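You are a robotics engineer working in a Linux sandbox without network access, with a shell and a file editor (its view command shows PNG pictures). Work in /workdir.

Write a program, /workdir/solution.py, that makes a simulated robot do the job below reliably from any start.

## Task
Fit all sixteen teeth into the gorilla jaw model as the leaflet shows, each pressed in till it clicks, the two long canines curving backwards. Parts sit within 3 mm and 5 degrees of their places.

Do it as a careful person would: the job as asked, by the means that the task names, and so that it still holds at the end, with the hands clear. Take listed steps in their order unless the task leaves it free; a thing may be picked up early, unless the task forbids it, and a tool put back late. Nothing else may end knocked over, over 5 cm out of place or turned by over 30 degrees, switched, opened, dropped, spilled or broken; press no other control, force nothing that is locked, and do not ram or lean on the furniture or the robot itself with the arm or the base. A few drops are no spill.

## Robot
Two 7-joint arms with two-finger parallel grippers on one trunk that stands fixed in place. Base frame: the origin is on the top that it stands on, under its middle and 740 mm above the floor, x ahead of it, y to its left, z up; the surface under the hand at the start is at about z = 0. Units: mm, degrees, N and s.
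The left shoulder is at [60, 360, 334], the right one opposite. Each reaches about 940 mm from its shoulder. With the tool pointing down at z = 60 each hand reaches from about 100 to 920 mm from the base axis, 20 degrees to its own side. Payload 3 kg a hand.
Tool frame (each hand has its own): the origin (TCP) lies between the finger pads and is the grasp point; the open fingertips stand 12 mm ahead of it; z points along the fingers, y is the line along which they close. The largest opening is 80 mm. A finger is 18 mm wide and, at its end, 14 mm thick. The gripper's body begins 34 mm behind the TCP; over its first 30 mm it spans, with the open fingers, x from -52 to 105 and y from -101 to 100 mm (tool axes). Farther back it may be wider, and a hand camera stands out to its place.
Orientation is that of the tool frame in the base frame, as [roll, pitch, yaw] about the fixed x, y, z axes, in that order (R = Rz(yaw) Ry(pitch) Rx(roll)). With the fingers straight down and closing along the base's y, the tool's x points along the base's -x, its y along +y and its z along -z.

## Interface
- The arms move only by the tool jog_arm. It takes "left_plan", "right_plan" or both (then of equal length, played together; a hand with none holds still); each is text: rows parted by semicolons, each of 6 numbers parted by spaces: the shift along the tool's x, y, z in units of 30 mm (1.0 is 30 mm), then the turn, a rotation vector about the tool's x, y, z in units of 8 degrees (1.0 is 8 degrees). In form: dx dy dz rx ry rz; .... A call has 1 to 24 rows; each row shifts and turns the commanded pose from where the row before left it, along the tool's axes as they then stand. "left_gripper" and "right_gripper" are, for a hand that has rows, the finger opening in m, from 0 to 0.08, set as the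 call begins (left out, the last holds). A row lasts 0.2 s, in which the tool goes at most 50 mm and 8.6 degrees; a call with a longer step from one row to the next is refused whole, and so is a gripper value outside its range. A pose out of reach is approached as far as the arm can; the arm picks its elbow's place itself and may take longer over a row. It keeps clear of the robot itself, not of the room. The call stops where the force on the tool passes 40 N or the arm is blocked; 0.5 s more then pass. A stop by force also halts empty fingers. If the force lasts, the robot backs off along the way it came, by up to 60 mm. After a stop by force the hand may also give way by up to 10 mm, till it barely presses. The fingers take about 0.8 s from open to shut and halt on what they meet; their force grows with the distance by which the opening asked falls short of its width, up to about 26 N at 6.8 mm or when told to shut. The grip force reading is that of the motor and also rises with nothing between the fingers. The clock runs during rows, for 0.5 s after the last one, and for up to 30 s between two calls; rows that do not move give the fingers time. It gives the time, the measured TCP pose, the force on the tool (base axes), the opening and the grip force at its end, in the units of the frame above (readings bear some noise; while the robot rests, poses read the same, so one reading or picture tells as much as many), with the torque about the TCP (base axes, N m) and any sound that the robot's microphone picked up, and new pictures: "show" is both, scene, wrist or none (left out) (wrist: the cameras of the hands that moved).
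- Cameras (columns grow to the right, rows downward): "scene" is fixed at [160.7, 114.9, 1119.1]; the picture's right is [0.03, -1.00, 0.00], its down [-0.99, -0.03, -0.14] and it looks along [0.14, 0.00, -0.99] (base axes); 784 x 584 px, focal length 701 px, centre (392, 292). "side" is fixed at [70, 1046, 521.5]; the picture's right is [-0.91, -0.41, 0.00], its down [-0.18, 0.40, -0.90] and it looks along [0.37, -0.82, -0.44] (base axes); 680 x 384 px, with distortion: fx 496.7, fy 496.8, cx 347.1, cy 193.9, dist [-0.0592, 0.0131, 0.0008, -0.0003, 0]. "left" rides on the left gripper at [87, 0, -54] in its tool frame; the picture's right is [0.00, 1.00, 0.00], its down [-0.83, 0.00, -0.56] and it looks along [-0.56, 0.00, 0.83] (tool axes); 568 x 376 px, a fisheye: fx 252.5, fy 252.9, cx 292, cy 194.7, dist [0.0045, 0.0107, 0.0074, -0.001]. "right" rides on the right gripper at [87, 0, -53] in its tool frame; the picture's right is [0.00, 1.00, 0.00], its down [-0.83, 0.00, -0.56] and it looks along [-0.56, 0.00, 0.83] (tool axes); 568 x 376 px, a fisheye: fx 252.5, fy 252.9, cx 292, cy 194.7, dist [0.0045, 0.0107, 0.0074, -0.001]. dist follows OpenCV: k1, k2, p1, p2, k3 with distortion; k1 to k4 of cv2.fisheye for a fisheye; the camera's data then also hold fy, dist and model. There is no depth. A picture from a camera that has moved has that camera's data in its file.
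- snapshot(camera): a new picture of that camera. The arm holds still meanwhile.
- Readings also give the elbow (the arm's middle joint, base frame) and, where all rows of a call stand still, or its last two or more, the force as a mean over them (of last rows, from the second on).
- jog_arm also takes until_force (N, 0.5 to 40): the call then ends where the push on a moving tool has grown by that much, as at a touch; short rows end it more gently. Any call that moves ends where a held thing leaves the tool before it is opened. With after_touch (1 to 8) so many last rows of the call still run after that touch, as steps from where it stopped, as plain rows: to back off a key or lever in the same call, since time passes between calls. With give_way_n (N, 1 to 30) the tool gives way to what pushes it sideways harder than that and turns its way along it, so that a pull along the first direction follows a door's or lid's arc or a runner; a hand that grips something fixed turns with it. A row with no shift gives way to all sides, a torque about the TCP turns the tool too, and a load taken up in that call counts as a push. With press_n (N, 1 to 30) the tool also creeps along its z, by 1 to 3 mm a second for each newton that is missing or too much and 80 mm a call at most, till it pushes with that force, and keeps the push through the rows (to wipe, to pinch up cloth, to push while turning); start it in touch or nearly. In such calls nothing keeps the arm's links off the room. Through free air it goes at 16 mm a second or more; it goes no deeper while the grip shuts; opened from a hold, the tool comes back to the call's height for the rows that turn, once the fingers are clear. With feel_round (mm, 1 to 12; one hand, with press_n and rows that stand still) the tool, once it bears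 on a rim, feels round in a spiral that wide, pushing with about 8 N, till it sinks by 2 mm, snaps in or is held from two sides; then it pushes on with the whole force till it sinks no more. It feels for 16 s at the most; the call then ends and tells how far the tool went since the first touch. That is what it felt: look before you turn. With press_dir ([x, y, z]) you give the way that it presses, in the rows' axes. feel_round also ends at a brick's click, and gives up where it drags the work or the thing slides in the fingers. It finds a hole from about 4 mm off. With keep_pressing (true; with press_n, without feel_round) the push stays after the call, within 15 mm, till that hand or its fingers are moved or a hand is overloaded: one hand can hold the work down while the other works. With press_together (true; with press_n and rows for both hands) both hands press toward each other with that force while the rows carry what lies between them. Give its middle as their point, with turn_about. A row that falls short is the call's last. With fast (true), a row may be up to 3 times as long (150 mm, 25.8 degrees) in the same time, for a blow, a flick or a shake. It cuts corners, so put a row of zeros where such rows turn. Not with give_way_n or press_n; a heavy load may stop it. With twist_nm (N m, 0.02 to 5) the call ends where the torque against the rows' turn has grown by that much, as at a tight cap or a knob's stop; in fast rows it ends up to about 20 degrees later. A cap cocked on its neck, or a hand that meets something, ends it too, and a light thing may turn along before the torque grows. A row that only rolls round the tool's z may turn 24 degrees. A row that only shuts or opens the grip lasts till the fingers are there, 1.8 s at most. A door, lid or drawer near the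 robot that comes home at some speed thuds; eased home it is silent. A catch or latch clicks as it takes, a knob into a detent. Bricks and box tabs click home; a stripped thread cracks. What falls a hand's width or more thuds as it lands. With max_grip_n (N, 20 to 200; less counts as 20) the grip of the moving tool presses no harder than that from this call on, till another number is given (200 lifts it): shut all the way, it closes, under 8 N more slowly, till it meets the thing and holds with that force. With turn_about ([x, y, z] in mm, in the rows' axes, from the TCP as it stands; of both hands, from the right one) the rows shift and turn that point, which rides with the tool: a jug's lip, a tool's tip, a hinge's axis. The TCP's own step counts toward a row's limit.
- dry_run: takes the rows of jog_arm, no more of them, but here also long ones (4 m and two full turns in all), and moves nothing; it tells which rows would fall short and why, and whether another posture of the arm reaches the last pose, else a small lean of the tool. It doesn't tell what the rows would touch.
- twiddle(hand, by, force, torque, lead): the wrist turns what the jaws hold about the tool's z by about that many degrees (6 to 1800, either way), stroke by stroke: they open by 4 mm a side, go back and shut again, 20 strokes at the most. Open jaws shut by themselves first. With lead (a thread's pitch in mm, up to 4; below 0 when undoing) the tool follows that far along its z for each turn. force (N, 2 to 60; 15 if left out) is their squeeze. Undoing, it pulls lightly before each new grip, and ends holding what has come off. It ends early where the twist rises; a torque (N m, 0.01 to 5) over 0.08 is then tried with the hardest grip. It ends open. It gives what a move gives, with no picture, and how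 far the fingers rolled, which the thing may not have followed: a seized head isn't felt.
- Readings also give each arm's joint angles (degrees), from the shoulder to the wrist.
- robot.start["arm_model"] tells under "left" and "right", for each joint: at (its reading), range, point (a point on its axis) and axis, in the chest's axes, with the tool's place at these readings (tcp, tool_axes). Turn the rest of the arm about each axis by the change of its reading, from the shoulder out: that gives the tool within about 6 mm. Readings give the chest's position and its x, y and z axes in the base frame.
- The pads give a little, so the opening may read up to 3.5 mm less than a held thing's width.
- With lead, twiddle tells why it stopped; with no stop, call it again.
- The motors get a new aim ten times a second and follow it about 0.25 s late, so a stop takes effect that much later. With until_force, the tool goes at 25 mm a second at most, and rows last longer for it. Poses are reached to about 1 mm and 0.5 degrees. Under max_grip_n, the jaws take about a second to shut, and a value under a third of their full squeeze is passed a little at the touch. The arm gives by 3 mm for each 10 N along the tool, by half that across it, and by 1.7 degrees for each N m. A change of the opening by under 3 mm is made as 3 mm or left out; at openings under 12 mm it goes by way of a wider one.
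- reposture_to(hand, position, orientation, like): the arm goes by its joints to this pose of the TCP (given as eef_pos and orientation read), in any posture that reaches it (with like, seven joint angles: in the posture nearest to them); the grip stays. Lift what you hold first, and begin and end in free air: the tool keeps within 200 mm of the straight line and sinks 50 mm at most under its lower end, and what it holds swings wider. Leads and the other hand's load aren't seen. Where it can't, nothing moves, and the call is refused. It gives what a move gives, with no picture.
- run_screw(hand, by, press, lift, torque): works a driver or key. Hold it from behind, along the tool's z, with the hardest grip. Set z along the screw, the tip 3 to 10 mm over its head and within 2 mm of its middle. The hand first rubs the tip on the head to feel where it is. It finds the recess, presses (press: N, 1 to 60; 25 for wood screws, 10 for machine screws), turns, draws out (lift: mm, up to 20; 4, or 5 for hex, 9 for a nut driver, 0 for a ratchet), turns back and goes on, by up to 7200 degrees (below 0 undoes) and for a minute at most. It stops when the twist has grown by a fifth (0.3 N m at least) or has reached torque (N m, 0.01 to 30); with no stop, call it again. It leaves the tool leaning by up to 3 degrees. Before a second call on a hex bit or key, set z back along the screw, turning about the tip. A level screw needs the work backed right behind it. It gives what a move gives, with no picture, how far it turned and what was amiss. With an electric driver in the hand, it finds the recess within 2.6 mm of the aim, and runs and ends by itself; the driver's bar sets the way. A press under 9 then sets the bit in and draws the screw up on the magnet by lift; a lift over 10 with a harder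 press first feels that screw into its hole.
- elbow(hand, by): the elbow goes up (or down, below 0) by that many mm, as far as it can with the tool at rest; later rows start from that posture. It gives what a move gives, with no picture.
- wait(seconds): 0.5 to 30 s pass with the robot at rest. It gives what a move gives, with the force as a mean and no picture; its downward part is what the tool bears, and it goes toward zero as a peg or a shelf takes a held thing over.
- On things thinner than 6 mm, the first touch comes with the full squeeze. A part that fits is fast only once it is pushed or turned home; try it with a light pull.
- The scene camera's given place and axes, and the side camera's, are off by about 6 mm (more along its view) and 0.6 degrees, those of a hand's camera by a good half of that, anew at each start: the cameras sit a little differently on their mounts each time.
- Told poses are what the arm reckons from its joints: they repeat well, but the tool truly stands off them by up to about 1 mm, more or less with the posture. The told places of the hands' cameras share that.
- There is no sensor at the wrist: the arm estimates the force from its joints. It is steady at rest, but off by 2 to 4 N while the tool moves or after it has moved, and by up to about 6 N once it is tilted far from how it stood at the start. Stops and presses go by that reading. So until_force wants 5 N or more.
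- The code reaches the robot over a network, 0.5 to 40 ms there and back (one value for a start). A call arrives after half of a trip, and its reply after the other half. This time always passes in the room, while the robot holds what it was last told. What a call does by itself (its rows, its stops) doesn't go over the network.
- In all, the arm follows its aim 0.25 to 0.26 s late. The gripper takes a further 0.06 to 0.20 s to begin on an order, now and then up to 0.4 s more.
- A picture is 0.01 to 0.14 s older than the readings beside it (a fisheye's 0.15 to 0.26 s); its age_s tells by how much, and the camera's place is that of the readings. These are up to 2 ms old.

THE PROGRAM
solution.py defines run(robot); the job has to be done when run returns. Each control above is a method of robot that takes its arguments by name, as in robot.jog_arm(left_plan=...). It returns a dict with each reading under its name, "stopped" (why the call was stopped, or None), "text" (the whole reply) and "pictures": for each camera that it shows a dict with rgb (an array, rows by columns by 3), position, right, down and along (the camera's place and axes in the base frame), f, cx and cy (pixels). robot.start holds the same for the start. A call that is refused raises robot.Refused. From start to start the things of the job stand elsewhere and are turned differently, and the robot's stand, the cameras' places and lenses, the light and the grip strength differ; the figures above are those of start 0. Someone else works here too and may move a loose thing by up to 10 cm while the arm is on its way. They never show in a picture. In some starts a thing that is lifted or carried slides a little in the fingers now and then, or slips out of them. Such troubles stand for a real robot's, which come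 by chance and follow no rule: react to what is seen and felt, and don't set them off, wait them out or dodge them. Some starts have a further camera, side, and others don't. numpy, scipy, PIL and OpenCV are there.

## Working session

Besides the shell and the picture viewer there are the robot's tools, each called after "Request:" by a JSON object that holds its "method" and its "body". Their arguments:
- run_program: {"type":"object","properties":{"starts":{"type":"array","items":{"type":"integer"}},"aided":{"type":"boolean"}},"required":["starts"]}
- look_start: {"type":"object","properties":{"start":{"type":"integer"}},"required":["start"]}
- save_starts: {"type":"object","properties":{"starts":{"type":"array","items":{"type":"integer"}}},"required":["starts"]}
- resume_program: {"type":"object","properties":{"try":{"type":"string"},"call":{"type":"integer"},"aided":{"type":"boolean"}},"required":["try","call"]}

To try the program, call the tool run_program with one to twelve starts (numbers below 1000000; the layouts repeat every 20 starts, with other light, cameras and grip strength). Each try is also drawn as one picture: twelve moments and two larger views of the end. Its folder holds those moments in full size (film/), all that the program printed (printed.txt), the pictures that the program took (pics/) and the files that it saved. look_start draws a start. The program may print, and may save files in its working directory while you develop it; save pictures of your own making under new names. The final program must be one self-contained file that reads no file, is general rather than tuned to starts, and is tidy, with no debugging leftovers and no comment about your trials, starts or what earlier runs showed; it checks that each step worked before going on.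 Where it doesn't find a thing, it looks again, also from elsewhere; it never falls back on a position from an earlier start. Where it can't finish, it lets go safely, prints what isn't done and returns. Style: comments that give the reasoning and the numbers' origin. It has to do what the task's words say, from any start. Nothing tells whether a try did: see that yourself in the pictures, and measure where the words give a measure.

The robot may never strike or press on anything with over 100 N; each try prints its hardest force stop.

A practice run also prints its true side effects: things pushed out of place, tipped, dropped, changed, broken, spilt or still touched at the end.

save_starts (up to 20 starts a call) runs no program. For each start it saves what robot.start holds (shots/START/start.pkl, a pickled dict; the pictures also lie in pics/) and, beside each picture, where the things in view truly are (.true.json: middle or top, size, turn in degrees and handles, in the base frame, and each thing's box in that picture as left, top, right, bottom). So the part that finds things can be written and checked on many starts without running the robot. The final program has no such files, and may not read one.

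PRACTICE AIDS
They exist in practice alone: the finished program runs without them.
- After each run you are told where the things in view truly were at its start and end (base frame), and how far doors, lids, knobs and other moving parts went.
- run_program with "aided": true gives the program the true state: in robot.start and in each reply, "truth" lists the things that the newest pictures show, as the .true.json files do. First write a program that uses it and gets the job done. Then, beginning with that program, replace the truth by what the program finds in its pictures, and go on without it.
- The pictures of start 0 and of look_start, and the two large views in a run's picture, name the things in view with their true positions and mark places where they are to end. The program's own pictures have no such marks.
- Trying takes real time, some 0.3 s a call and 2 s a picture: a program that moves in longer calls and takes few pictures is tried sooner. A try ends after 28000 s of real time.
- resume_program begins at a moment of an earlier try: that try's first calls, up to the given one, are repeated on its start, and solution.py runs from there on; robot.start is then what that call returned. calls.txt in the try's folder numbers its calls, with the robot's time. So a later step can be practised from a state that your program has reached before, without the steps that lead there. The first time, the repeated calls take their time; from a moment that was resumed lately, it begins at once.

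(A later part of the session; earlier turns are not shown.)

```bash
cd /workdir && cat src/e_arm.py src/f_world.py
```

```text
# ---------------------------------------------------------------- arms

# The hand as boxes in the tool frame, mirrored in y: x from, x to, y from, y to,
# z from, z to, and the berth that each keeps. The sizes are the robot's stated
# ones, with the outline that its cameras show of it. The fingers' y is counted
# from the pad's face.
FINGERS = np.array([[-9, 9, 0, 14.5, -8, 12.5, 1],
                    [-10, 10, 0, 21, -16, -8, 2],
                    [-11, 11, 0, 27, -34, -16, 2]], float)
HAND = np.array([[-20, 20, -102, 102, -110, -34, 3],     # body
                 [-52, -20, -17, 17, -80, -43, 3],       # block opposite the camera
                 [77, 98, -13, 13, -82, -47, 4],         # camera, in two steps
                 [98, 111, -13, 13, -82, -60, 4],
                 [20, 91, -13, 13, -100, -65, 4],        # its stalk
                 [-22, 22, -97, 97, -152, -110, 8],      # button pad and cable
                 [-46, 46, -46, 46, -290, -110, 10]], float)  # last link
CORNERS = np.array(list(itertools.product((0, 1), (2, 3), (4, 5))))
# Balls round the wrist, three places on the forearm and the elbow, berth included.
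LINK_SHARES = np.array([0, .25, .5, .75, 1])[:, None]
LINK_RADII = np.array([80, 100, 100, 90, 105])
TRAVEL = 145.  # TCP height for going about: a held root then clears the rami (94) and the canines


def hand_boxes(shut, gap):
    """The hand's boxes while the fingers move between two openings."""
    return np.vstack([FINGERS + np.array([0, 0, shut, gap, 0, 0, 0]) / 2, HAND])


def underside(boxes, R):
    """How far the hand, berths included, reaches below its TCP."""
    corners = boxes[:, CORNERS]
    heights = corners[..., 0] * R[2, 0] - abs(corners[..., 1] * R[2, 1]) + corners[..., 2] * R[2, 2]
    return (boxes[:, 6] - heights.min(1)).max()


def hand_room(obstacles, boxes, R, p):
    """Least room, beyond its berths, between the hand and obstacles (rows of x, y, z, radius).

    Nothing here overhangs, so where the hand has room it can also come straight down.
    """
    if underside(boxes, R) > p[2]:
        return -99.
    local = (obstacles[:, :3] - p) @ R
    near = (abs(local - (30, 0, -140)) - obstacles[:, 3:] < (110, 130, 180)).all(1)
    x, y, z = local[near].T[..., None]
    dx = np.maximum(np.maximum(boxes[:, 0] - x, x - boxes[:, 1]), 0)
    dy = np.maximum(np.maximum(boxes[:, 2] - abs(y), abs(y) - boxes[:, 3]), 0)
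    dz = np.maximum(np.maximum(boxes[:, 4] - z, z - boxes[:, 5]), 0)
    return (np.sqrt(dx * dx + dy * dy + dz * dz) - boxes[:, 6] - obstacles[near, 3:]).min(initial=20.)


def link_room(obstacles, balls):
    """The same for the wrist, the forearm and the elbow."""
    low = (balls[..., 2] - LINK_RADII).min()
    near = obstacles[obstacles[:, 2] + obstacles[:, 3] > low - 30]
    return (length(balls[..., None, :] - near[:, :3]) - LINK_RADII[:, None] - near[:, 3]).min(initial=low)


class Arm:
    """One arm: its kinematics, from the model that the robot gives, and its moves."""

    def __init__(self, robot, name, readings):
        self.robot, self.name, self.readings = robot, name, readings
        self.side = 1 if name == "left" else -1
        model = robot.start["arm_model"][name]
        chest_R, chest_p = np.array(readings["chest axes"]).T, np.array(readings["chest position"])
        self.zero = np.array(model["at"])
        self.low, self.high = np.array(model["range"]).T
        self.points = np.array(model["point"]) @ chest_R.T + chest_p
        self.axes = unit(np.array(model["axis"]) @ chest_R.T)
        self.cross = np.array([np.cross(np.eye(3), axis) for axis in self.axes])
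        self.tcp = chest_R @ model["tcp"] + chest_p
        self.tool = Rotation.from_matrix(chest_R @ np.array(model["tool_axes"]).T).as_matrix()
        self.shoulder = self.points[0]
        self.aim = self.pose()
        self.mount = np.zeros(6)  # how the hand camera truly sits, see View
        self.load = None          # the stop at which it shut on a tooth, till it opens again
        self.clicks = 0           # how many the microphone has picked up during this arm's moves

    def read(self, name):
        return np.array(self.readings[f"{self.name}_{name}"], float)

    def pose(self):
        return Rotation.from_euler("xyz", self.read("orientation"), degrees=True).as_matrix(), self.read("eef_pos")

    def chain(self, q):
        """Tool poses, joint points and joint axes for many rows of joint angles."""
        angle = np.radians(q - self.zero)[..., None, None]
        steps = np.eye(3) + np.sin(angle) * self.cross + (1 - np.cos(angle)) * (self.cross @ self.cross)
        R, shift = np.tile(np.eye(3), (len(q), 1, 1)), np.zeros((len(q), 3))
        points, axes = np.empty((2, len(q), 7, 3))
        for i in range(7):
            points[:, i], axes[:, i] = R @ self.points[i] + shift, R @ self.axes[i]
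            R = R @ steps[:, i]
            shift = points[:, i] - R @ self.points[i]
        return R @ self.tool, R @ self.tcp + shift, points, axes

    def balls(self, q):
        points = self.chain(np.atleast_2d(q))[2]
        return points[:, 4:5] + LINK_SHARES * (points[:, 3:4] - points[:, 4:5])

    def strain(self, q):
        """A posture's cost and its slope: joints near their ends, or the elbow swung aside."""
        below, above = np.exp((self.low - q) / 10), np.exp((q - self.high) / 10)
        swing = np.array([0, 0, 1, 0, .3, 0, 0]) / 70 ** 2
        return (4 * (below + above) + swing * q * q).sum(-1), .4 * (above - below) + 2 * swing * q

    def postures(self, R, p):
        """Three first guesses for each tool pose: elbow up, and swung to either side."""
        q = np.repeat([[0., 0, 0, 130, 0, 50, 0], [-45, 25, 45, 130, -30, 40, 0],
                       [45, 25, -45, 130, 30, 40, 0]], len(p), 0)
        R, p = np.tile(R, (3, 1, 1)), np.tile(p, (3, 1))
        q[:, 0] -= self.side * bearing((p - 200 * R[:, :, 2] - self.shoulder).T)  # the arms mirror each other
        rest = self.chain(q)[0].transpose(0, 2, 1) @ R
        roll = -self.side * np.degrees(np.arctan2(rest[:, 1, 0] - rest[:, 0, 1], rest[:, 0, 0] + rest[:, 1, 1]))
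        middle = (self.low[6] + self.high[6]) / 2
        q[:, 6] = (roll - middle + 180) % 360 - 180 + middle
        return q

    def solve(self, R, p, near=None):
        """Joint angles and their strain (inf: out of reach) for many tool poses."""
        count = len(p)
        q = self.postures(R, p) if near is None else near
        R, p = np.tile(R, (len(q) // count, 1, 1)), np.tile(p, (len(q) // count, 1))
        for step in range(30):
            q = np.clip(q, self.low, self.high)
            now_R, now_p, points, axes = self.chain(q)
            error = np.hstack([(p - now_p) / 300, np.cross(now_R, R, axis=1).sum(2) / 2])
            J = np.concatenate([np.cross(axes, now_p[:, None] - points) / 300, axes], 2)
            # The spare joint is spent on easing the strain, save in the last steps.
            ease = np.clip(-12 * self.strain(q)[1], -.15, .15) * (step < 26)
            need = error - (ease[:, None] @ J)[:, 0]
            weights = np.linalg.solve(J.transpose(0, 2, 1) @ J + 1e-3 * np.eye(6), need[..., None])
            change = np.degrees((J @ weights)[..., 0] + ease)
            q = q + change / np.maximum(1, abs(change).max(1, keepdims=True) / 20)
        # The robot's own moves want a few degrees to spare in each joint.
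        good = (abs(error).max(1) < 2e-3) & (np.minimum(q - self.low, self.high - q).min(1) > 4)
        good &= (now_R * R).sum((1, 2)) > 2
        strain = np.where(good, self.strain(q)[0], np.inf).reshape(-1, count)
        best = strain.argmin(0)
        return q.reshape(-1, count, 7)[best, np.arange(count)], strain.min(0)

    def above(self, R, p):
        """The TCP's place at the height of travel, where the wrist is level with the shoulders.

        The arm can't fold it nearer its own than 345 mm, and keeps it 285 mm from the other.
        """
        for shoulder, least in ((self.shoulder, 345), (self.shoulder * (1, -1, 1), 285)):
            out = (p - 210 * R[..., 2] - shoulder) * (1, 1, 0)
            p = p + (np.maximum(least - length(out), 0) * (p[..., 2] < TRAVEL - 1))[..., None] * unit(out)
        return np.maximum(p, (-np.inf, -np.inf, TRAVEL))

    def note(self, reply, R, p):
        """Keep the readings and the commanded pose, from which the next rows start."""
        self.readings.update(reply)
        self.clicks += "snap" in str(reply.get("heard"))
        self.aim = self.pose() if reply["stopped"] else (R, p)
        return reply

    def confirm(self, reply):
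        """A move through free air has to end where it was meant to."""
        (R, p), (aim_R, aim_p) = self.pose(), self.aim
        if reply["stopped"] or length(p - aim_p) > 4 or length(turn_of(R.T @ aim_R)) > 3:
            self.aim = R, p
            raise Setback(f"the {self.name} arm didn't get to its aim")

    def move(self, R, p, step=30., gap=None, rest=0, **options):
        """Go straight to a pose, by step mm a row; gap sets the fingers as the move begins."""
        from_R, from_p = self.aim
        spin = turn_of(from_R.T @ R)
        count = int(max(length(p - from_p) / step, length(spin) / 6)) + 1
        rows = [np.r_[(from_R @ turn(spin * i / count)).T @ (p - from_p) / 30, spin / 8] / count
                for i in range(count)] + [np.zeros(6)] * rest
        if gap is not None:
            options[f"{self.name}_gripper"] = float(np.clip(gap, 0, 80)) / 1000
        for first in range(0, len(rows), 24):
            plan = ";".join(" ".join(f"{v:.5f}" for v in row) for row in rows[first:first + 24])
            reply = self.note(self.robot.jog_arm(**{f"{self.name}_plan": plan}, **options), R, p)
            if reply["stopped"]:
                break
        return reply

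    def reach(self, R, p, **options):
        self.confirm(self.move(R, p, **options))

    def shift(self, by, **options):
        return self.move(self.aim[0], self.aim[1] + by, **options)

    def grip(self, gap):
        self.shift(np.zeros(3), gap=gap, rest=4)  # a second of still rows, for the fingers
        return float(self.read("finger_gap"))

    def release(self, gap):
        self.grip(gap)
        self.load = None

    def holding(self):
        return self.load is not None and self.read("finger_gap") > 8  # an incisor, the thinnest, reads 14

    def look(self):
        view = View(self.robot.snapshot(camera=self.name)["pictures"][self.name], self.mount)
        gap = float(self.read("finger_gap"))
        finger = hand_boxes(gap, gap)[:len(FINGERS), :6].reshape(-1, 3, 2).transpose(0, 2, 1) + [[-2, 0, -2], [2, 3, 2]]
        view.hand = [(*self.pose(), np.vstack([finger, np.sort(finger * (1, -1, 1), 1)]))]
        if self.holding():
            view.hand.append(self.load.hold.tooth(self.load.tooth.kind, *self.pose()).solid(1))
        return view

    def swing(self, q, pose=None):
        """Go to joint angles, in pieces so short that the robot's own way is the straight one."""
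        start = self.read("joint angles")
        count = 4 * (int((abs(q - start) / [50, 50, 60, 50, 90, 60, 170]).max()) + 1)
        way = start + np.linspace(0, 1, count + 1)[1:, None] * (q - start)
        poses = list(zip(*self.chain(way)[:2]))
        poses[-1] = pose or poses[-1]
        for last in range(3, count, 4):
            R, p = poses[last]
            angles = Rotation.from_matrix(R).as_euler("xyz", degrees=True)
            try:
                self.confirm(self.note(self.robot.reposture_to(
                    hand=self.name, position=p.tolist(), orientation=angles.tolist(), like=way[last].tolist()), R, p))
            except self.robot.Refused:  # too near the robot itself; led by rows, the arm swings its elbow aside
                for R, p in poses[last - 3:last + 1]:
                    self.reach(R, p)


# ---------------------------------------------------------------- what is where

def padded(points, radius):
    return np.c_[points, np.full(len(points), radius)]


def post(x, y, radius, height):
    return padded(grid([x], [y], np.arange(0, height, 25)), radius)


JAW_SKIN = np.vstack([box_skin(*block, 5) for block in Jaw.BLOCKS])
RACK_SKIN = box_skin(*Rack.BLOCKS[0], 5)
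# The scene camera's foot and its rod, which leans back; the arms' bases; the low wall along the table's far edge.
FURNITURE = np.vstack([post(10, 0, 65, 110), padded(np.linspace((10, 0, 100), (-90, 0, 900), 33), 25),
                       post(25, 360, 115, 60), post(25, -360, 115, 60),
                       padded(grid([735, 785, 835, 885], np.arange(-800, 801, 25), [20, 60, 100]), 30)])


class World:
    """What the pictures have shown so far."""

    def __init__(self, jaw, racks, leaflet):
        self.jaw, self.racks, self.leaflet = jaw, racks, leaflet
        self.teeth = []    # loose ones, lying or standing
        self.strays = []   # x, y, z and radius of what may be a tooth but wasn't made out
        self.fitted = []   # sockets whose tooth has clicked
        self.span = [jaw.p[1], jaw.p[1]]  # from where to where in y the mat has been seen
        self.furniture, self.finder = FURNITURE, Finder()

    def fitted_teeth(self):
        return [self.jaw.seated(socket) for socket in self.fitted]

    def open_sockets(self, kind):
        return [socket for socket in self.jaw.holes if socket.kind == kind and socket not in self.fitted]

    @property
    def fixtures(self):
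        return [self.jaw, *self.racks]

    def widen(self, view):
        cells = grid(np.arange(-900, 901, 15), np.arange(200, 561, 15), [0])[:, [1, 0, 2]].reshape(-1, 25, 3)
        mat = (sample(view.shows["mat"], view.project(cells)) > .9) & view.frames(cells) & (view.sight(cells) > .4)
        seen = np.r_[self.span, cells[mat.sum(1) > 5, 0, 1]]
        self.span = [seen.min(), seen.max()]

    def on_table(self, points, margin=0.):
        """On the mat and before the wall, but off the arms' bases and the camera's post."""
        x, y = points[..., 0], points[..., 1]
        return ((x > 70) & (x < 760) & (y > self.span[0] + margin) & (y < self.span[1] - margin)
                & (np.hypot(x - 25, abs(y) - 360) > 130))

    def holder(self, tooth):
        """The fixture and the hole that a tooth stands in, if any."""
        for fixture in self.fixtures if tooth.tilt < 30 else ():
            for hole in fixture.holes:
                off = tooth.p - fixture.place([hole.x, hole.y, fixture.SEAT])
                if length(off[:2]) < 7 and -4 < off[2] < 14:
                    return fixture, hole
        return None, None

    def empty(self, fixture, without=None):
        """Its holes that have no tooth in or on them."""
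        parts = np.vstack([padded(t.skin(), 12) for t in self.teeth if t is not without]
                          + [np.reshape(self.strays, (-1, 4))])
        return [hole for hole in fixture.holes if hole not in self.fitted and not (
            length(parts[:, :3] - fixture.place([hole.x, hole.y, fixture.TOP + 6])) < parts[:, 3]).any()]

    def solids(self):
        """What may hide a tooth or a rim, for blocked()."""
        crowns = [(t.R, t.p, np.array([[np.r_[-t.shape.half, 0], np.r_[t.shape.half, 17]]]))
                  for t in self.fitted_teeth()]
        return [(rz(f.yaw), f.p, f.BLOCKS) for f in self.fixtures] + crowns

    def pale_solids(self):
        """What looks like a loose tooth and isn't: the rami, the fitted teeth, the leaflet."""
        rami = (rz(self.jaw.yaw), self.jaw.p, Jaw.BLOCKS[4:] + [[-4], [4]])
        board = (rz(self.leaflet.yaw) @ ry(30), self.leaflet.p, np.array([[[-12, -232, -30], [200, 232, 320]]]))
        return [rami, board] + [tooth.solid(2) for tooth in self.fitted_teeth()]

    def floors(self, view, pixel):
        """Heights of what a tooth at this pixel may lie on."""
        tops = {0.} if not any(f.covers(view.on_level(pixel, f.BLOCKS[0, 1, 2]), -25) for f in self.fixtures) else set()
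        for fixture in self.fixtures:
            tops |= {high[2] for low, high in fixture.BLOCKS[:4]
                     if inside(fixture.local(view.on_level(pixel, high[2] + 12))[:2], low, high, 5)}
        return sorted(tops) or [0.]

    def standing(self, view, pixel):
        """Teeth that could stand in a hole at this pixel; any kind in a hole that wasn't read."""
        guesses = []
        for fixture in self.fixtures:
            holes = [hole for hole in fixture.holes if hole not in self.fitted]
            if fixture is not self.jaw:
                unread = {tuple(place) for place in Rack.PLACES} - {(hole.x, hole.y) for hole in holes}
                holes += [Hole(kind, x, y, yaw) for x, y in unread for kind in ORDER for yaw in (0, 90)]
            seen = fixture.local(view.on_level(pixel, fixture.TOP + 12))[:2]
            guesses += [fixture.seated(hole, flip).moved(np.eye(3), proud * UP)
                        for hole in holes if length(seen - (hole.x, hole.y)) < 20
                        for flip in ((0, 180) if hole.kind == "canine" else (0,)) for proud in (0, 3, 7)]
        return guesses

    def has_room(self, tooth):
        """No tooth reaches into a fixture but by its root into a hole, and none floats beside one."""
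        skin, borne = tooth.skin()[(tooth.shape.skin[:, 2] > 0) | (tooth.tilt > 30)], not tooth.floor
        for fixture in self.fixtures:
            local = fixture.local(skin)[:, None]
            if ((local > fixture.BLOCKS[:, 0] + 4) & (local < fixture.BLOCKS[:, 1] - 4)).all(-1).any():
                return False
            borne |= any(high[2] == tooth.floor and inside(fixture.local(tooth.middle)[:2], low, high, 3)
                         for low, high in fixture.BLOCKS)
        return bool(borne)

    def obstacles(self, without=None):
        """Everything to keep clear of, as rows of x, y, z and radius."""
        teeth = [tooth for tooth in self.teeth + self.fitted_teeth() if tooth is not without]
        return np.vstack([self.furniture, padded(self.leaflet.place(Leaflet.FACE), 12),
                          padded(self.jaw.place(JAW_SKIN), .5), np.reshape(self.strays, (-1, 4))]
                         + [padded(rack.place(RACK_SKIN), .5) for rack in self.racks]
                         + [padded(tooth.skin(), .5) for tooth in teeth])

    def take_in(self, view):
        """Bring the loose teeth up to date with a picture."""
        self.widen(view)
        solids, known = self.solids(), []
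        for tooth in [t for t in self.teeth if view.frames(t.p, -30) and view.sight(t.p) > FAINT - .1]:
            plain, support = view.plain(tooth, solids), Sketch(view, tooth).support(view.evidence)[1]
            if plain > .8 and support < .15:  # it should show and doesn't: it has been moved
                self.teeth.remove(tooth)
            elif tooth.trust > .8 * view.sight(tooth.p) * plain ** 2 and (plain <= .8 or support > .45):
                known.append(tooth)  # this picture can't better it
        found, strays = self.finder.find(view, self, known)
        for tooth in found:
            same = [t for t in self.teeth if length(t.middle - tooth.middle) < 15 and t not in known]
            if tooth.trust > .6 or all(tooth.trust > .8 * t.trust for t in same):
                tooth.failures = max([t.failures for t in same], default=0)
                self.teeth = [t for t in self.teeth if t not in same] + [tooth]
        self.strays = [s for s in self.strays if view.sight(s[:3]) < FAINT or not view.frames(s[:3], 30)
                       or blocked(view.p, s[None, :3], solids + view.hand)[0]] + strays
        self.strays = [s for s in self.strays if all(length(t.skin() - s[:3]).min() > 12 for t in self.teeth)]
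        # A hole that a tooth hid from the start is of that tooth's kind.
        for rack, tooth in itertools.product(self.racks, [t for t in found if t.tilt < 30 and t.trust > .5]):
            x, y = place = Rack.PLACES[length(Rack.PLACES - rack.local(tooth.p)[:2]).argmin()]
            if length(place - rack.local(tooth.p)[:2]) < 5 and all((h.x, h.y) != (x, y) for h in rack.holes):
                rack.holes.append(Hole(tooth.kind, x, y, round((bearing(tooth.R[:, 0]) - rack.yaw) / 90) % 2 * 90))
```

```bash
cd /workdir && cat src/g_plan.py
```

```text
# ---------------------------------------------------------------- planning

HOVER = 50.  # a grip is aimed from a picture taken this much higher: over all loose teeth
PARK = np.array([380., 620., 330.])  # beside the racks and out of the scene camera's view


@dataclass(eq=False)
class Hold:
    """A way to hold a tooth: the tool's pose in the tooth's frame, and the width between the pads."""
    R: np.ndarray
    p: np.ndarray
    width: float
    cost: float = 0.

    @classmethod
    def of(cls, tooth, R, p, cost):
        """The hold of a tool at this pose, once it is centred on what its pads will meet."""
        local = (tooth.shape.vertices @ tooth.R.T + tooth.p - p) @ R
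        across = local[(abs(local[:, 0]) < 10) & (local[:, 2] < 12), 1]
        p = p + R[:, 1] * (across.max() + across.min()) / 2
        return cls(tooth.R.T @ R, (p - tooth.p) @ tooth.R, np.ptp(across), cost)

    def tool(self, tooth):
        return tooth.R @ self.R, tooth.R @ self.p + tooth.p

    def tooth(self, kind, R, p):
        return Tooth(kind, R @ self.R.T, p - R @ self.R.T @ self.p)


@dataclass(eq=False)
class Stop:
    """A pose to grip, let go or look from. Costs are in units of an awkward posture."""
    R: np.ndarray
    p: np.ndarray
    cost: float
    hold: Hold = None
    slack: float = 4.         # each finger opens by this much
    tooth: Tooth = None       # the tooth as it is, or is to be, at rest there
    fixture: Fixture = None
    hole: Hole = None
    drop: float = 0.          # it is let go this much higher
    way: np.ndarray = None    # the stroke that drags it from there
    arm: Arm = None
    q: np.ndarray = None      # joint angles at the height of travel above it

    @property
    def gap(self):
        return self.hold.width + 2 * self.slack if self.hold else 80.

    def boxes(self):
        return hand_boxes(self.hold.width if self.hold else 80., self.gap)


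def looking(point, distance, azimuth, slope):
    """The tool pose from which its camera, at (87, 0, -54) and turned by 34 degrees, looks at a point."""
    R = rz(azimuth) @ ry(slope - 56) @ DOWN
    return R, point - R @ (np.array([87, 0, -54]) + distance * np.array([-.56, 0, .83]))


def leaning_holds(tooth):
    """Across a lying crown, the hand leaning over from the crown's side with its camera up.

    The more it leans now, the less it has to lean the other way to stand the tooth
    up. Past 50 degrees the gripper's body meets the table.
    """
    heading = rz(bearing(tooth.R[:, 2]))
    for lean in range(20, 51, 5):
        R, p = heading @ ry(lean) @ DOWN, tooth.middle + 3 * heading[:, 0]
        p[2] = max(p[2] + 2, tooth.floor + underside(FINGERS, R) + .3)
        yield Hold.of(tooth, R, p, 1. * (lean > 45))


def upright_holds(tooth):
    """From behind a standing crown, closing across the row that it is meant for.

    At 15 mm over the neck the fingertips stay 3 mm off the rack; a canine's tip
    also has to stay off the gripper's body. A shift along the row gives a
    neighbour room, for a finger is wider than an incisor.
    """
    height, across = 15.5 if tooth.kind == "canine" else 15., 0 if tooth.kind == "incisor" else 90
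    for yaw, shift in itertools.product((across, across + 180), (0, -3, 3, -6, 6)):
        R = tooth.R @ rz(yaw) @ DOWN
        yield Hold.of(tooth, R, tooth.p + height * tooth.R[:, 2] + shift * R[:, 0], abs(shift) / 5)


def level_holds(tooth):
    """Any grip on a lying tooth in which the pads meet it squarely enough, just to move it."""
    skin = np.vstack([tooth.skin(), tooth.shape.vertices @ tooth.R.T + tooth.p])
    for yaw, lean in itertools.product(range(0, 360, 10), (0, 30)):  # leaning helps at the ends of the reach
        R = rz(bearing(tooth.R[:, 2]) + yaw) @ ry(lean) @ DOWN
        lowest = max(tooth.floor + underside(FINGERS, R) + .5, skin[:, 2].max() - 29)
        for shift, height in itertools.product(range(-20, 21, 4), (lowest, lowest + 6)):
            p = np.r_[tooth.middle[:2], height] + shift * unit(R[:, 0] * (1, 1, 0))
            local = (skin - p) @ R
            local = local[(abs(local[:, 0]) < 10) & (local[:, 2] < 12)]
            if len(local) < 20:
                continue
            # Both contacts have to lie well within the pads and face each other; rubber holds a slope of 0.5.
            one, other = (local[side * local[:, 1] > (side * local[:, 1]).max() - .6][:, ::2] for side in (1, -1))
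            one, other = (touch[(abs(touch[:, 0]) < 7) & (touch[:, 1] < 10.5)] for touch in (one, other))
            skew = length(one[:, None] - other).min(initial=99) / np.ptp(local[:, 1])
            if skew < .5 and 9 < np.ptp(local[:, 1]) < 72:
                yield Hold.of(tooth, R, p, 5 * skew + abs(shift) / 8 + 1.5 * abs(R[:, 1] @ tooth.R[:, 2]) + lean / 40)


def grips(tooth, holds):
    """With room for the error of a picture on either side, or with little of it where things are tight."""
    return [Stop(*hold.tool(tooth), hold.cost + cost, hold, slack, tooth)
            for hold in holds for slack, cost in ((5.5, 0), (2.5, 1.5))]


def rack_stops(seats, hold):
    """Where to let go so that the root is in a hole and the tooth drops the last few mm by itself."""
    for rack, hole, flip, cost in seats:
        seat = rack.seated(hole, flip)
        back = -hold.tool(seat)[0][:, 2]
        lean = angle_between(back, UP)
        # The root's taper lets the tooth lean too, which spares the hand as much.
        for ease in (0, 7, 14) if lean > 20 else (0,):
            tooth = seat.turned(turn(ease * unit(np.cross(back, UP) + 1e-9)), seat.p)
            R, p = hold.tool(tooth)
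            drop = max(3 + ease / 4, Rack.TOP + rack.p[2] + 1 + underside(hand_boxes(0, 40)[:3], R) - p[2])
            if drop < seat.shape.depth - 6:
                # Centre the part of the root that is just inside the rim.
                by = drop * UP + (drop + 2) * tooth.R[:, 2] * (1, 1, 0)
                yield Stop(R, p + by, cost + ease / 6 + drop / 8 + max(lean - ease - 30, 0) / 10,
                           hold, 4., seat, rack, hole, drop)


def spot_stops(spots, hold):
    return [Stop(*hold.tool(spot), cost, hold, 4., spot) for spot, cost in spots]


class Planner:
    """Picks, among the ways to make a move, the one with the most room and the easiest postures."""

    def __init__(self, world, arms):
        self.world, self.arms = world, arms
        self.chance, self.whim = np.random.default_rng(0), np.zeros(13)
        self.doubt = 0  # how many setbacks there have been in a row
        self.parked = {}  # for each arm, the other one at rest, as obstacles
        for arm, other in zip(arms, arms[::-1]):
            p = PARK * (1, other.side, 1)
            other.rest = Stop(DOWN, p, 0., arm=other, q=other.solve(DOWN[None], p[None])[0][0])
            hand = padded(p + grid([0], [-50, 50], [70]), 70)
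            column = post(*other.shoulder[:2], 90, 600)
            self.parked[arm] = np.vstack([np.c_[other.balls(other.rest.q)[0], LINK_RADII - 15], hand, column,
                                          np.r_[other.shoulder, 125]])

    def rethink(self):
        """After a setback chance has a say in the costs, or the same plan would fail the same way."""
        self.doubt, self.whim = self.doubt + 1, self.chance.normal(size=13)

    def reachable(self, stops, arms, without=None):
        """The cheaper stops, once for each arm that can come down on them, with the cost of that added."""
        obstacles, result = self.world.obstacles(without), []
        rooms = [hand_room(obstacles, stop.boxes(), stop.R, stop.p) for stop in stops]
        stops = sorted((replace(stop, cost=stop.cost + np.exp(-room / 3))
                        for stop, room in zip(stops, rooms) if room >= 0), key=lambda stop: stop.cost)
        tall = obstacles[obstacles[:, 2] + obstacles[:, 3] > 45][::2]
        for arm in arms:
            found = []
            for first in range(0, len(stops), 250):
                if len(found) < 20:
                    found += self.postured(stops[first:first + 250], arm, np.vstack([tall, self.parked[arm]]))
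            result += found
        return result

    def postured(self, stops, arm, obstacles):
        R, p = np.array([stop.R for stop in stops]), np.array([stop.p for stop in stops])
        # The stop itself, the place from which it is looked at, and the one where travel ends.
        hover, high = p + np.clip(TRAVEL - p[:, 2:], 0, HOVER) * UP, arm.above(R, p)
        low_q, low_strain = arm.solve(R, p)
        hover_q, hover_strain = arm.solve(R, hover, low_q)
        high_q, high_strain = arm.solve(R, high, hover_q)
        strain, balls = (low_strain + hover_strain + high_strain) / 3, np.array([arm.balls(low_q), arm.balls(high_q)])
        for i, stop in enumerate(stops):
            room = link_room(obstacles, balls[:, i]) if strain[i] < 7 else 0
            if room > 0 and all(hand_room(obstacles, stop.boxes(), stop.R, way) > 0
                                for way in (high[i], (2 * hover[i] + high[i]) / 3)):
                whim = min(self.doubt, 4) / 2 * np.sin(self.whim @ np.r_[stop.R.ravel(), stop.p / 100, arm.side])
                yield replace(stop, cost=stop.cost + strain[i] + 1.5 * np.exp(-room / 30) + whim, arm=arm, q=high_q[i])

    def effort(self, stop):
        """A stop's cost with that of getting there, so that a plan stays unless there is a reason."""
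        R, p = stop.arm.aim
        return stop.cost + min(length(turn_of(R.T @ stop.R)) / 20, 1) + min(length((p - stop.p)[:2]) / 40, 1)

    def best(self, stops, arms):
        return min(self.reachable(stops, arms), key=self.effort, default=None)

    def onward(self, holds, targets, arms, tooth):
        """For each hold and arm, the cost of its best target."""
        puts = self.reachable([stop for hold in holds for stop in targets(hold)], arms, tooth)
        return {(put.hold, put.arm): put.cost for put in sorted(puts, key=lambda put: -put.cost)}

    def pairs(self, tooth, holds, targets, arms):
        """The grips on a tooth from which the same arm can go on to a target, with its cost added."""
        takes = sorted(self.reachable(grips(tooth, holds(tooth)), arms, tooth), key=self.effort)
        takes = [take for arm in arms for take in [take for take in takes if take.arm is arm][:20]]
        onward = self.onward(dict.fromkeys(take.hold for take in takes), targets, arms, tooth)
        return [replace(take, cost=take.cost + onward[take.hold, take.arm])
                for take in takes if (take.hold, take.arm) in onward]

    def socket_stops(self, kind, hold):
        """The next socket on either side. The camera should see it, past the teeth that are in."""
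        jaw, solids = self.world.jaw, self.world.solids()
        free = self.world.open_sockets(kind)
        for i, socket in enumerate(free):
            if all(np.hypot(socket.x - s.x, socket.y - s.y) > 35 for s in free[:i]):
                for flip in SHAPES[kind].flips:
                    seat = jaw.seated(socket, flip)
                    R, p = hold.tool(seat)
                    rim = jaw.place(hole_border(jaw, socket)[0]) + UP
                    hidden = blocked(p + R @ (87, 0, -54) + 42 * UP, rim, solids).mean()
                    yield Stop(R, p, 2 * hidden + i / 10, hold, 3.5, seat, jaw, socket)

    def seats(self, kind, without=None):
        """The empty rack holes from which some arm could take such a tooth to a socket, and at what cost."""
        seats = []
        for rack in self.world.racks:
            for hole in self.world.empty(rack, without):
                for flip in (0, 180) if hole.kind == kind else ():
                    if flip not in SHAPES[kind].flips[1:]:  # else it looks the same, and costs the same
                        cost = min((take.cost for take in self.deliveries(rack.seated(hole, flip))), default=np.inf)
                    seats.append((rack, hole, flip, cost))
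        return [seat for seat in seats if seat[3] < np.inf]

    def deliveries(self, tooth):
        return self.pairs(tooth, upright_holds, partial(self.socket_stops, tooth.kind), self.arms)

    def clearings(self, near, without=None):
        """The nearest places on the table with room all round for a tooth and the fingers."""
        obstacles, places = self.world.obstacles(without), grid(np.arange(200, 641, 30), np.arange(-660, 661, 30), [0])
        obstacles = obstacles[obstacles[:, 2] < 150][::3]
        room = (length(places[:, None, :2] - obstacles[:, :2]) - obstacles[:, 3]).min(1)
        cost = length(places[:, :2] - near[:2]) / 150 + np.maximum(90 - room, 0) / 20
        free = (room > 45) & self.world.on_table(places, 80) & ~np.any(
            [fixture.covers(places, 30) for fixture in self.world.fixtures], 0)
        return [(places[i], cost[i]) for i in np.argsort(cost) if free[i]]

    def spots(self, tooth):
        """Ways to lay a tooth on a clearing from which it can then be stood up with ease."""
        flat, seats, spots = tooth.moved(np.eye(3), -tooth.floor * UP), self.seats(tooth.kind, tooth), []
        options = [(replace(flat.turned(rz(heading), flat.middle), floor=0.), place, cost)
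                   for place, cost in self.clearings(tooth.p, tooth)[:60:4] for heading in range(0, 360, 30)]
        options = [(t.moved(np.eye(3), (place - t.middle) * (1, 1, 0)), cost) for t, place, cost in options]
        onward = self.onward(list(leaning_holds(tooth)), partial(rack_stops, seats), self.arms, tooth)
        for arm in self.arms:
            cost, hold = min(((cost, hold) for (hold, by), cost in onward.items() if by is arm),
                             key=lambda pair: pair[0] + pair[1].cost, default=(0, None))
            takes = self.reachable([Stop(*hold.tool(t), cost + more, hold, 12., t) for t, more in options]
                                   if hold else [], [arm], tooth)
            spots += [(take.tooth, take.cost) for take in sorted(takes, key=lambda take: take.cost)[:8]]
        return spots + [(spot, cost + 12) for spot, cost in options[::7]]  # else anywhere, to plan on from there

    def drags(self, tooth):
        """Where to set the shut fingers on a tooth that they can't get round, and which way to draw it."""
        obstacles, skin = self.world.obstacles(tooth), tooth.skin()
        tree, shut = cKDTree(obstacles[:, :3]), Hold(np.eye(3), np.zeros(3), 0.)

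        def room(way):
            apart, nearest = tree.query(skin + way)
            return (apart - obstacles[nearest, 3]).min()

        ways = [rz(heading) @ (40, 0, 0) for heading in range(0, 360, 15)]
        ways = sorted((way for way in ways if min(room(share * way) for share in (.2, .4, .7, 1)) > 1.5),
                      key=lambda way: -room(way) - room(way / 4))[:3]
        top, stops = skin[skin[:, 2].argmax()], []
        for way, yaw, (x, y) in itertools.product(ways, range(0, 360, 30), grid([-5, 0, 5], [-8, 0, 8])):
            R = rz(bearing(way) + yaw) @ DOWN
            p = top + R @ (x, y, -10)  # the fingertips 2 mm lower than its top
            if all(hand_room(obstacles, hand_boxes(0, 0), R, p + share * way) > 0 for share in (.3, .6, 1)):
                stops.append(Stop(R, p, np.hypot(x, y) / 5 - room(way) / 10, shut, 0., tooth, way=way))
        starts = self.reachable(stops, self.arms, tooth)
        ends = self.reachable([replace(stop, p=stop.p + stop.way) for stop in stops], self.arms, tooth)
        return [stop for stop in starts if any(end.R is stop.R and end.arm is stop.arm for end in ends)]

    def route(self, arm, goal):
        """Joint angles to pass so that the hand stays high and clear: straight, else by a lifted detour."""
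        start, boxes = arm.read("joint angles"), hand_boxes(0, 80)
        obstacles = self.world.obstacles()
        obstacles = np.vstack([obstacles[obstacles[:, 2] + obstacles[:, 3] > 45][::2], self.parked[arm]])

        def rooms(q):
            R, p = arm.chain(q)[:2]
            return np.array([(hand_room(obstacles, boxes, *pose), link_room(obstacles, balls),
                              pose[1][2] - TRAVEL + 30) for *pose, balls in zip(R, p, arm.balls(q))])

        least = np.minimum(rooms(np.array([start, goal])).min(0) - 3, (12, 5, 10))
        for size in np.r_[0, np.linspace(.3, 1.6, 120)]:
            # Leaning the shoulder back and folding the elbow draws the hand up and in.
            aside = size * (self.chance.normal(size=7) * (8, 6, 8, 8, 8, 12, 0) + (0, -14, 0, 8, 0, 0, 0))
            way = [start, goal] if size == 0 else [start, *np.clip([start + aside, goal + aside],
                                                                   arm.low + 6, arm.high - 6), goal]
            legs = (np.linspace(a, b, int((abs(b - a) / (3, 3, 3, 3, 6, 6, 10)).max()) + 2) for a, b in zip(way, way[1:]))
            if all((rooms(leg) >= least).all() for leg in legs):
                return way[1:]
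        raise Setback(f"the {arm.name} arm finds no clear way")
```

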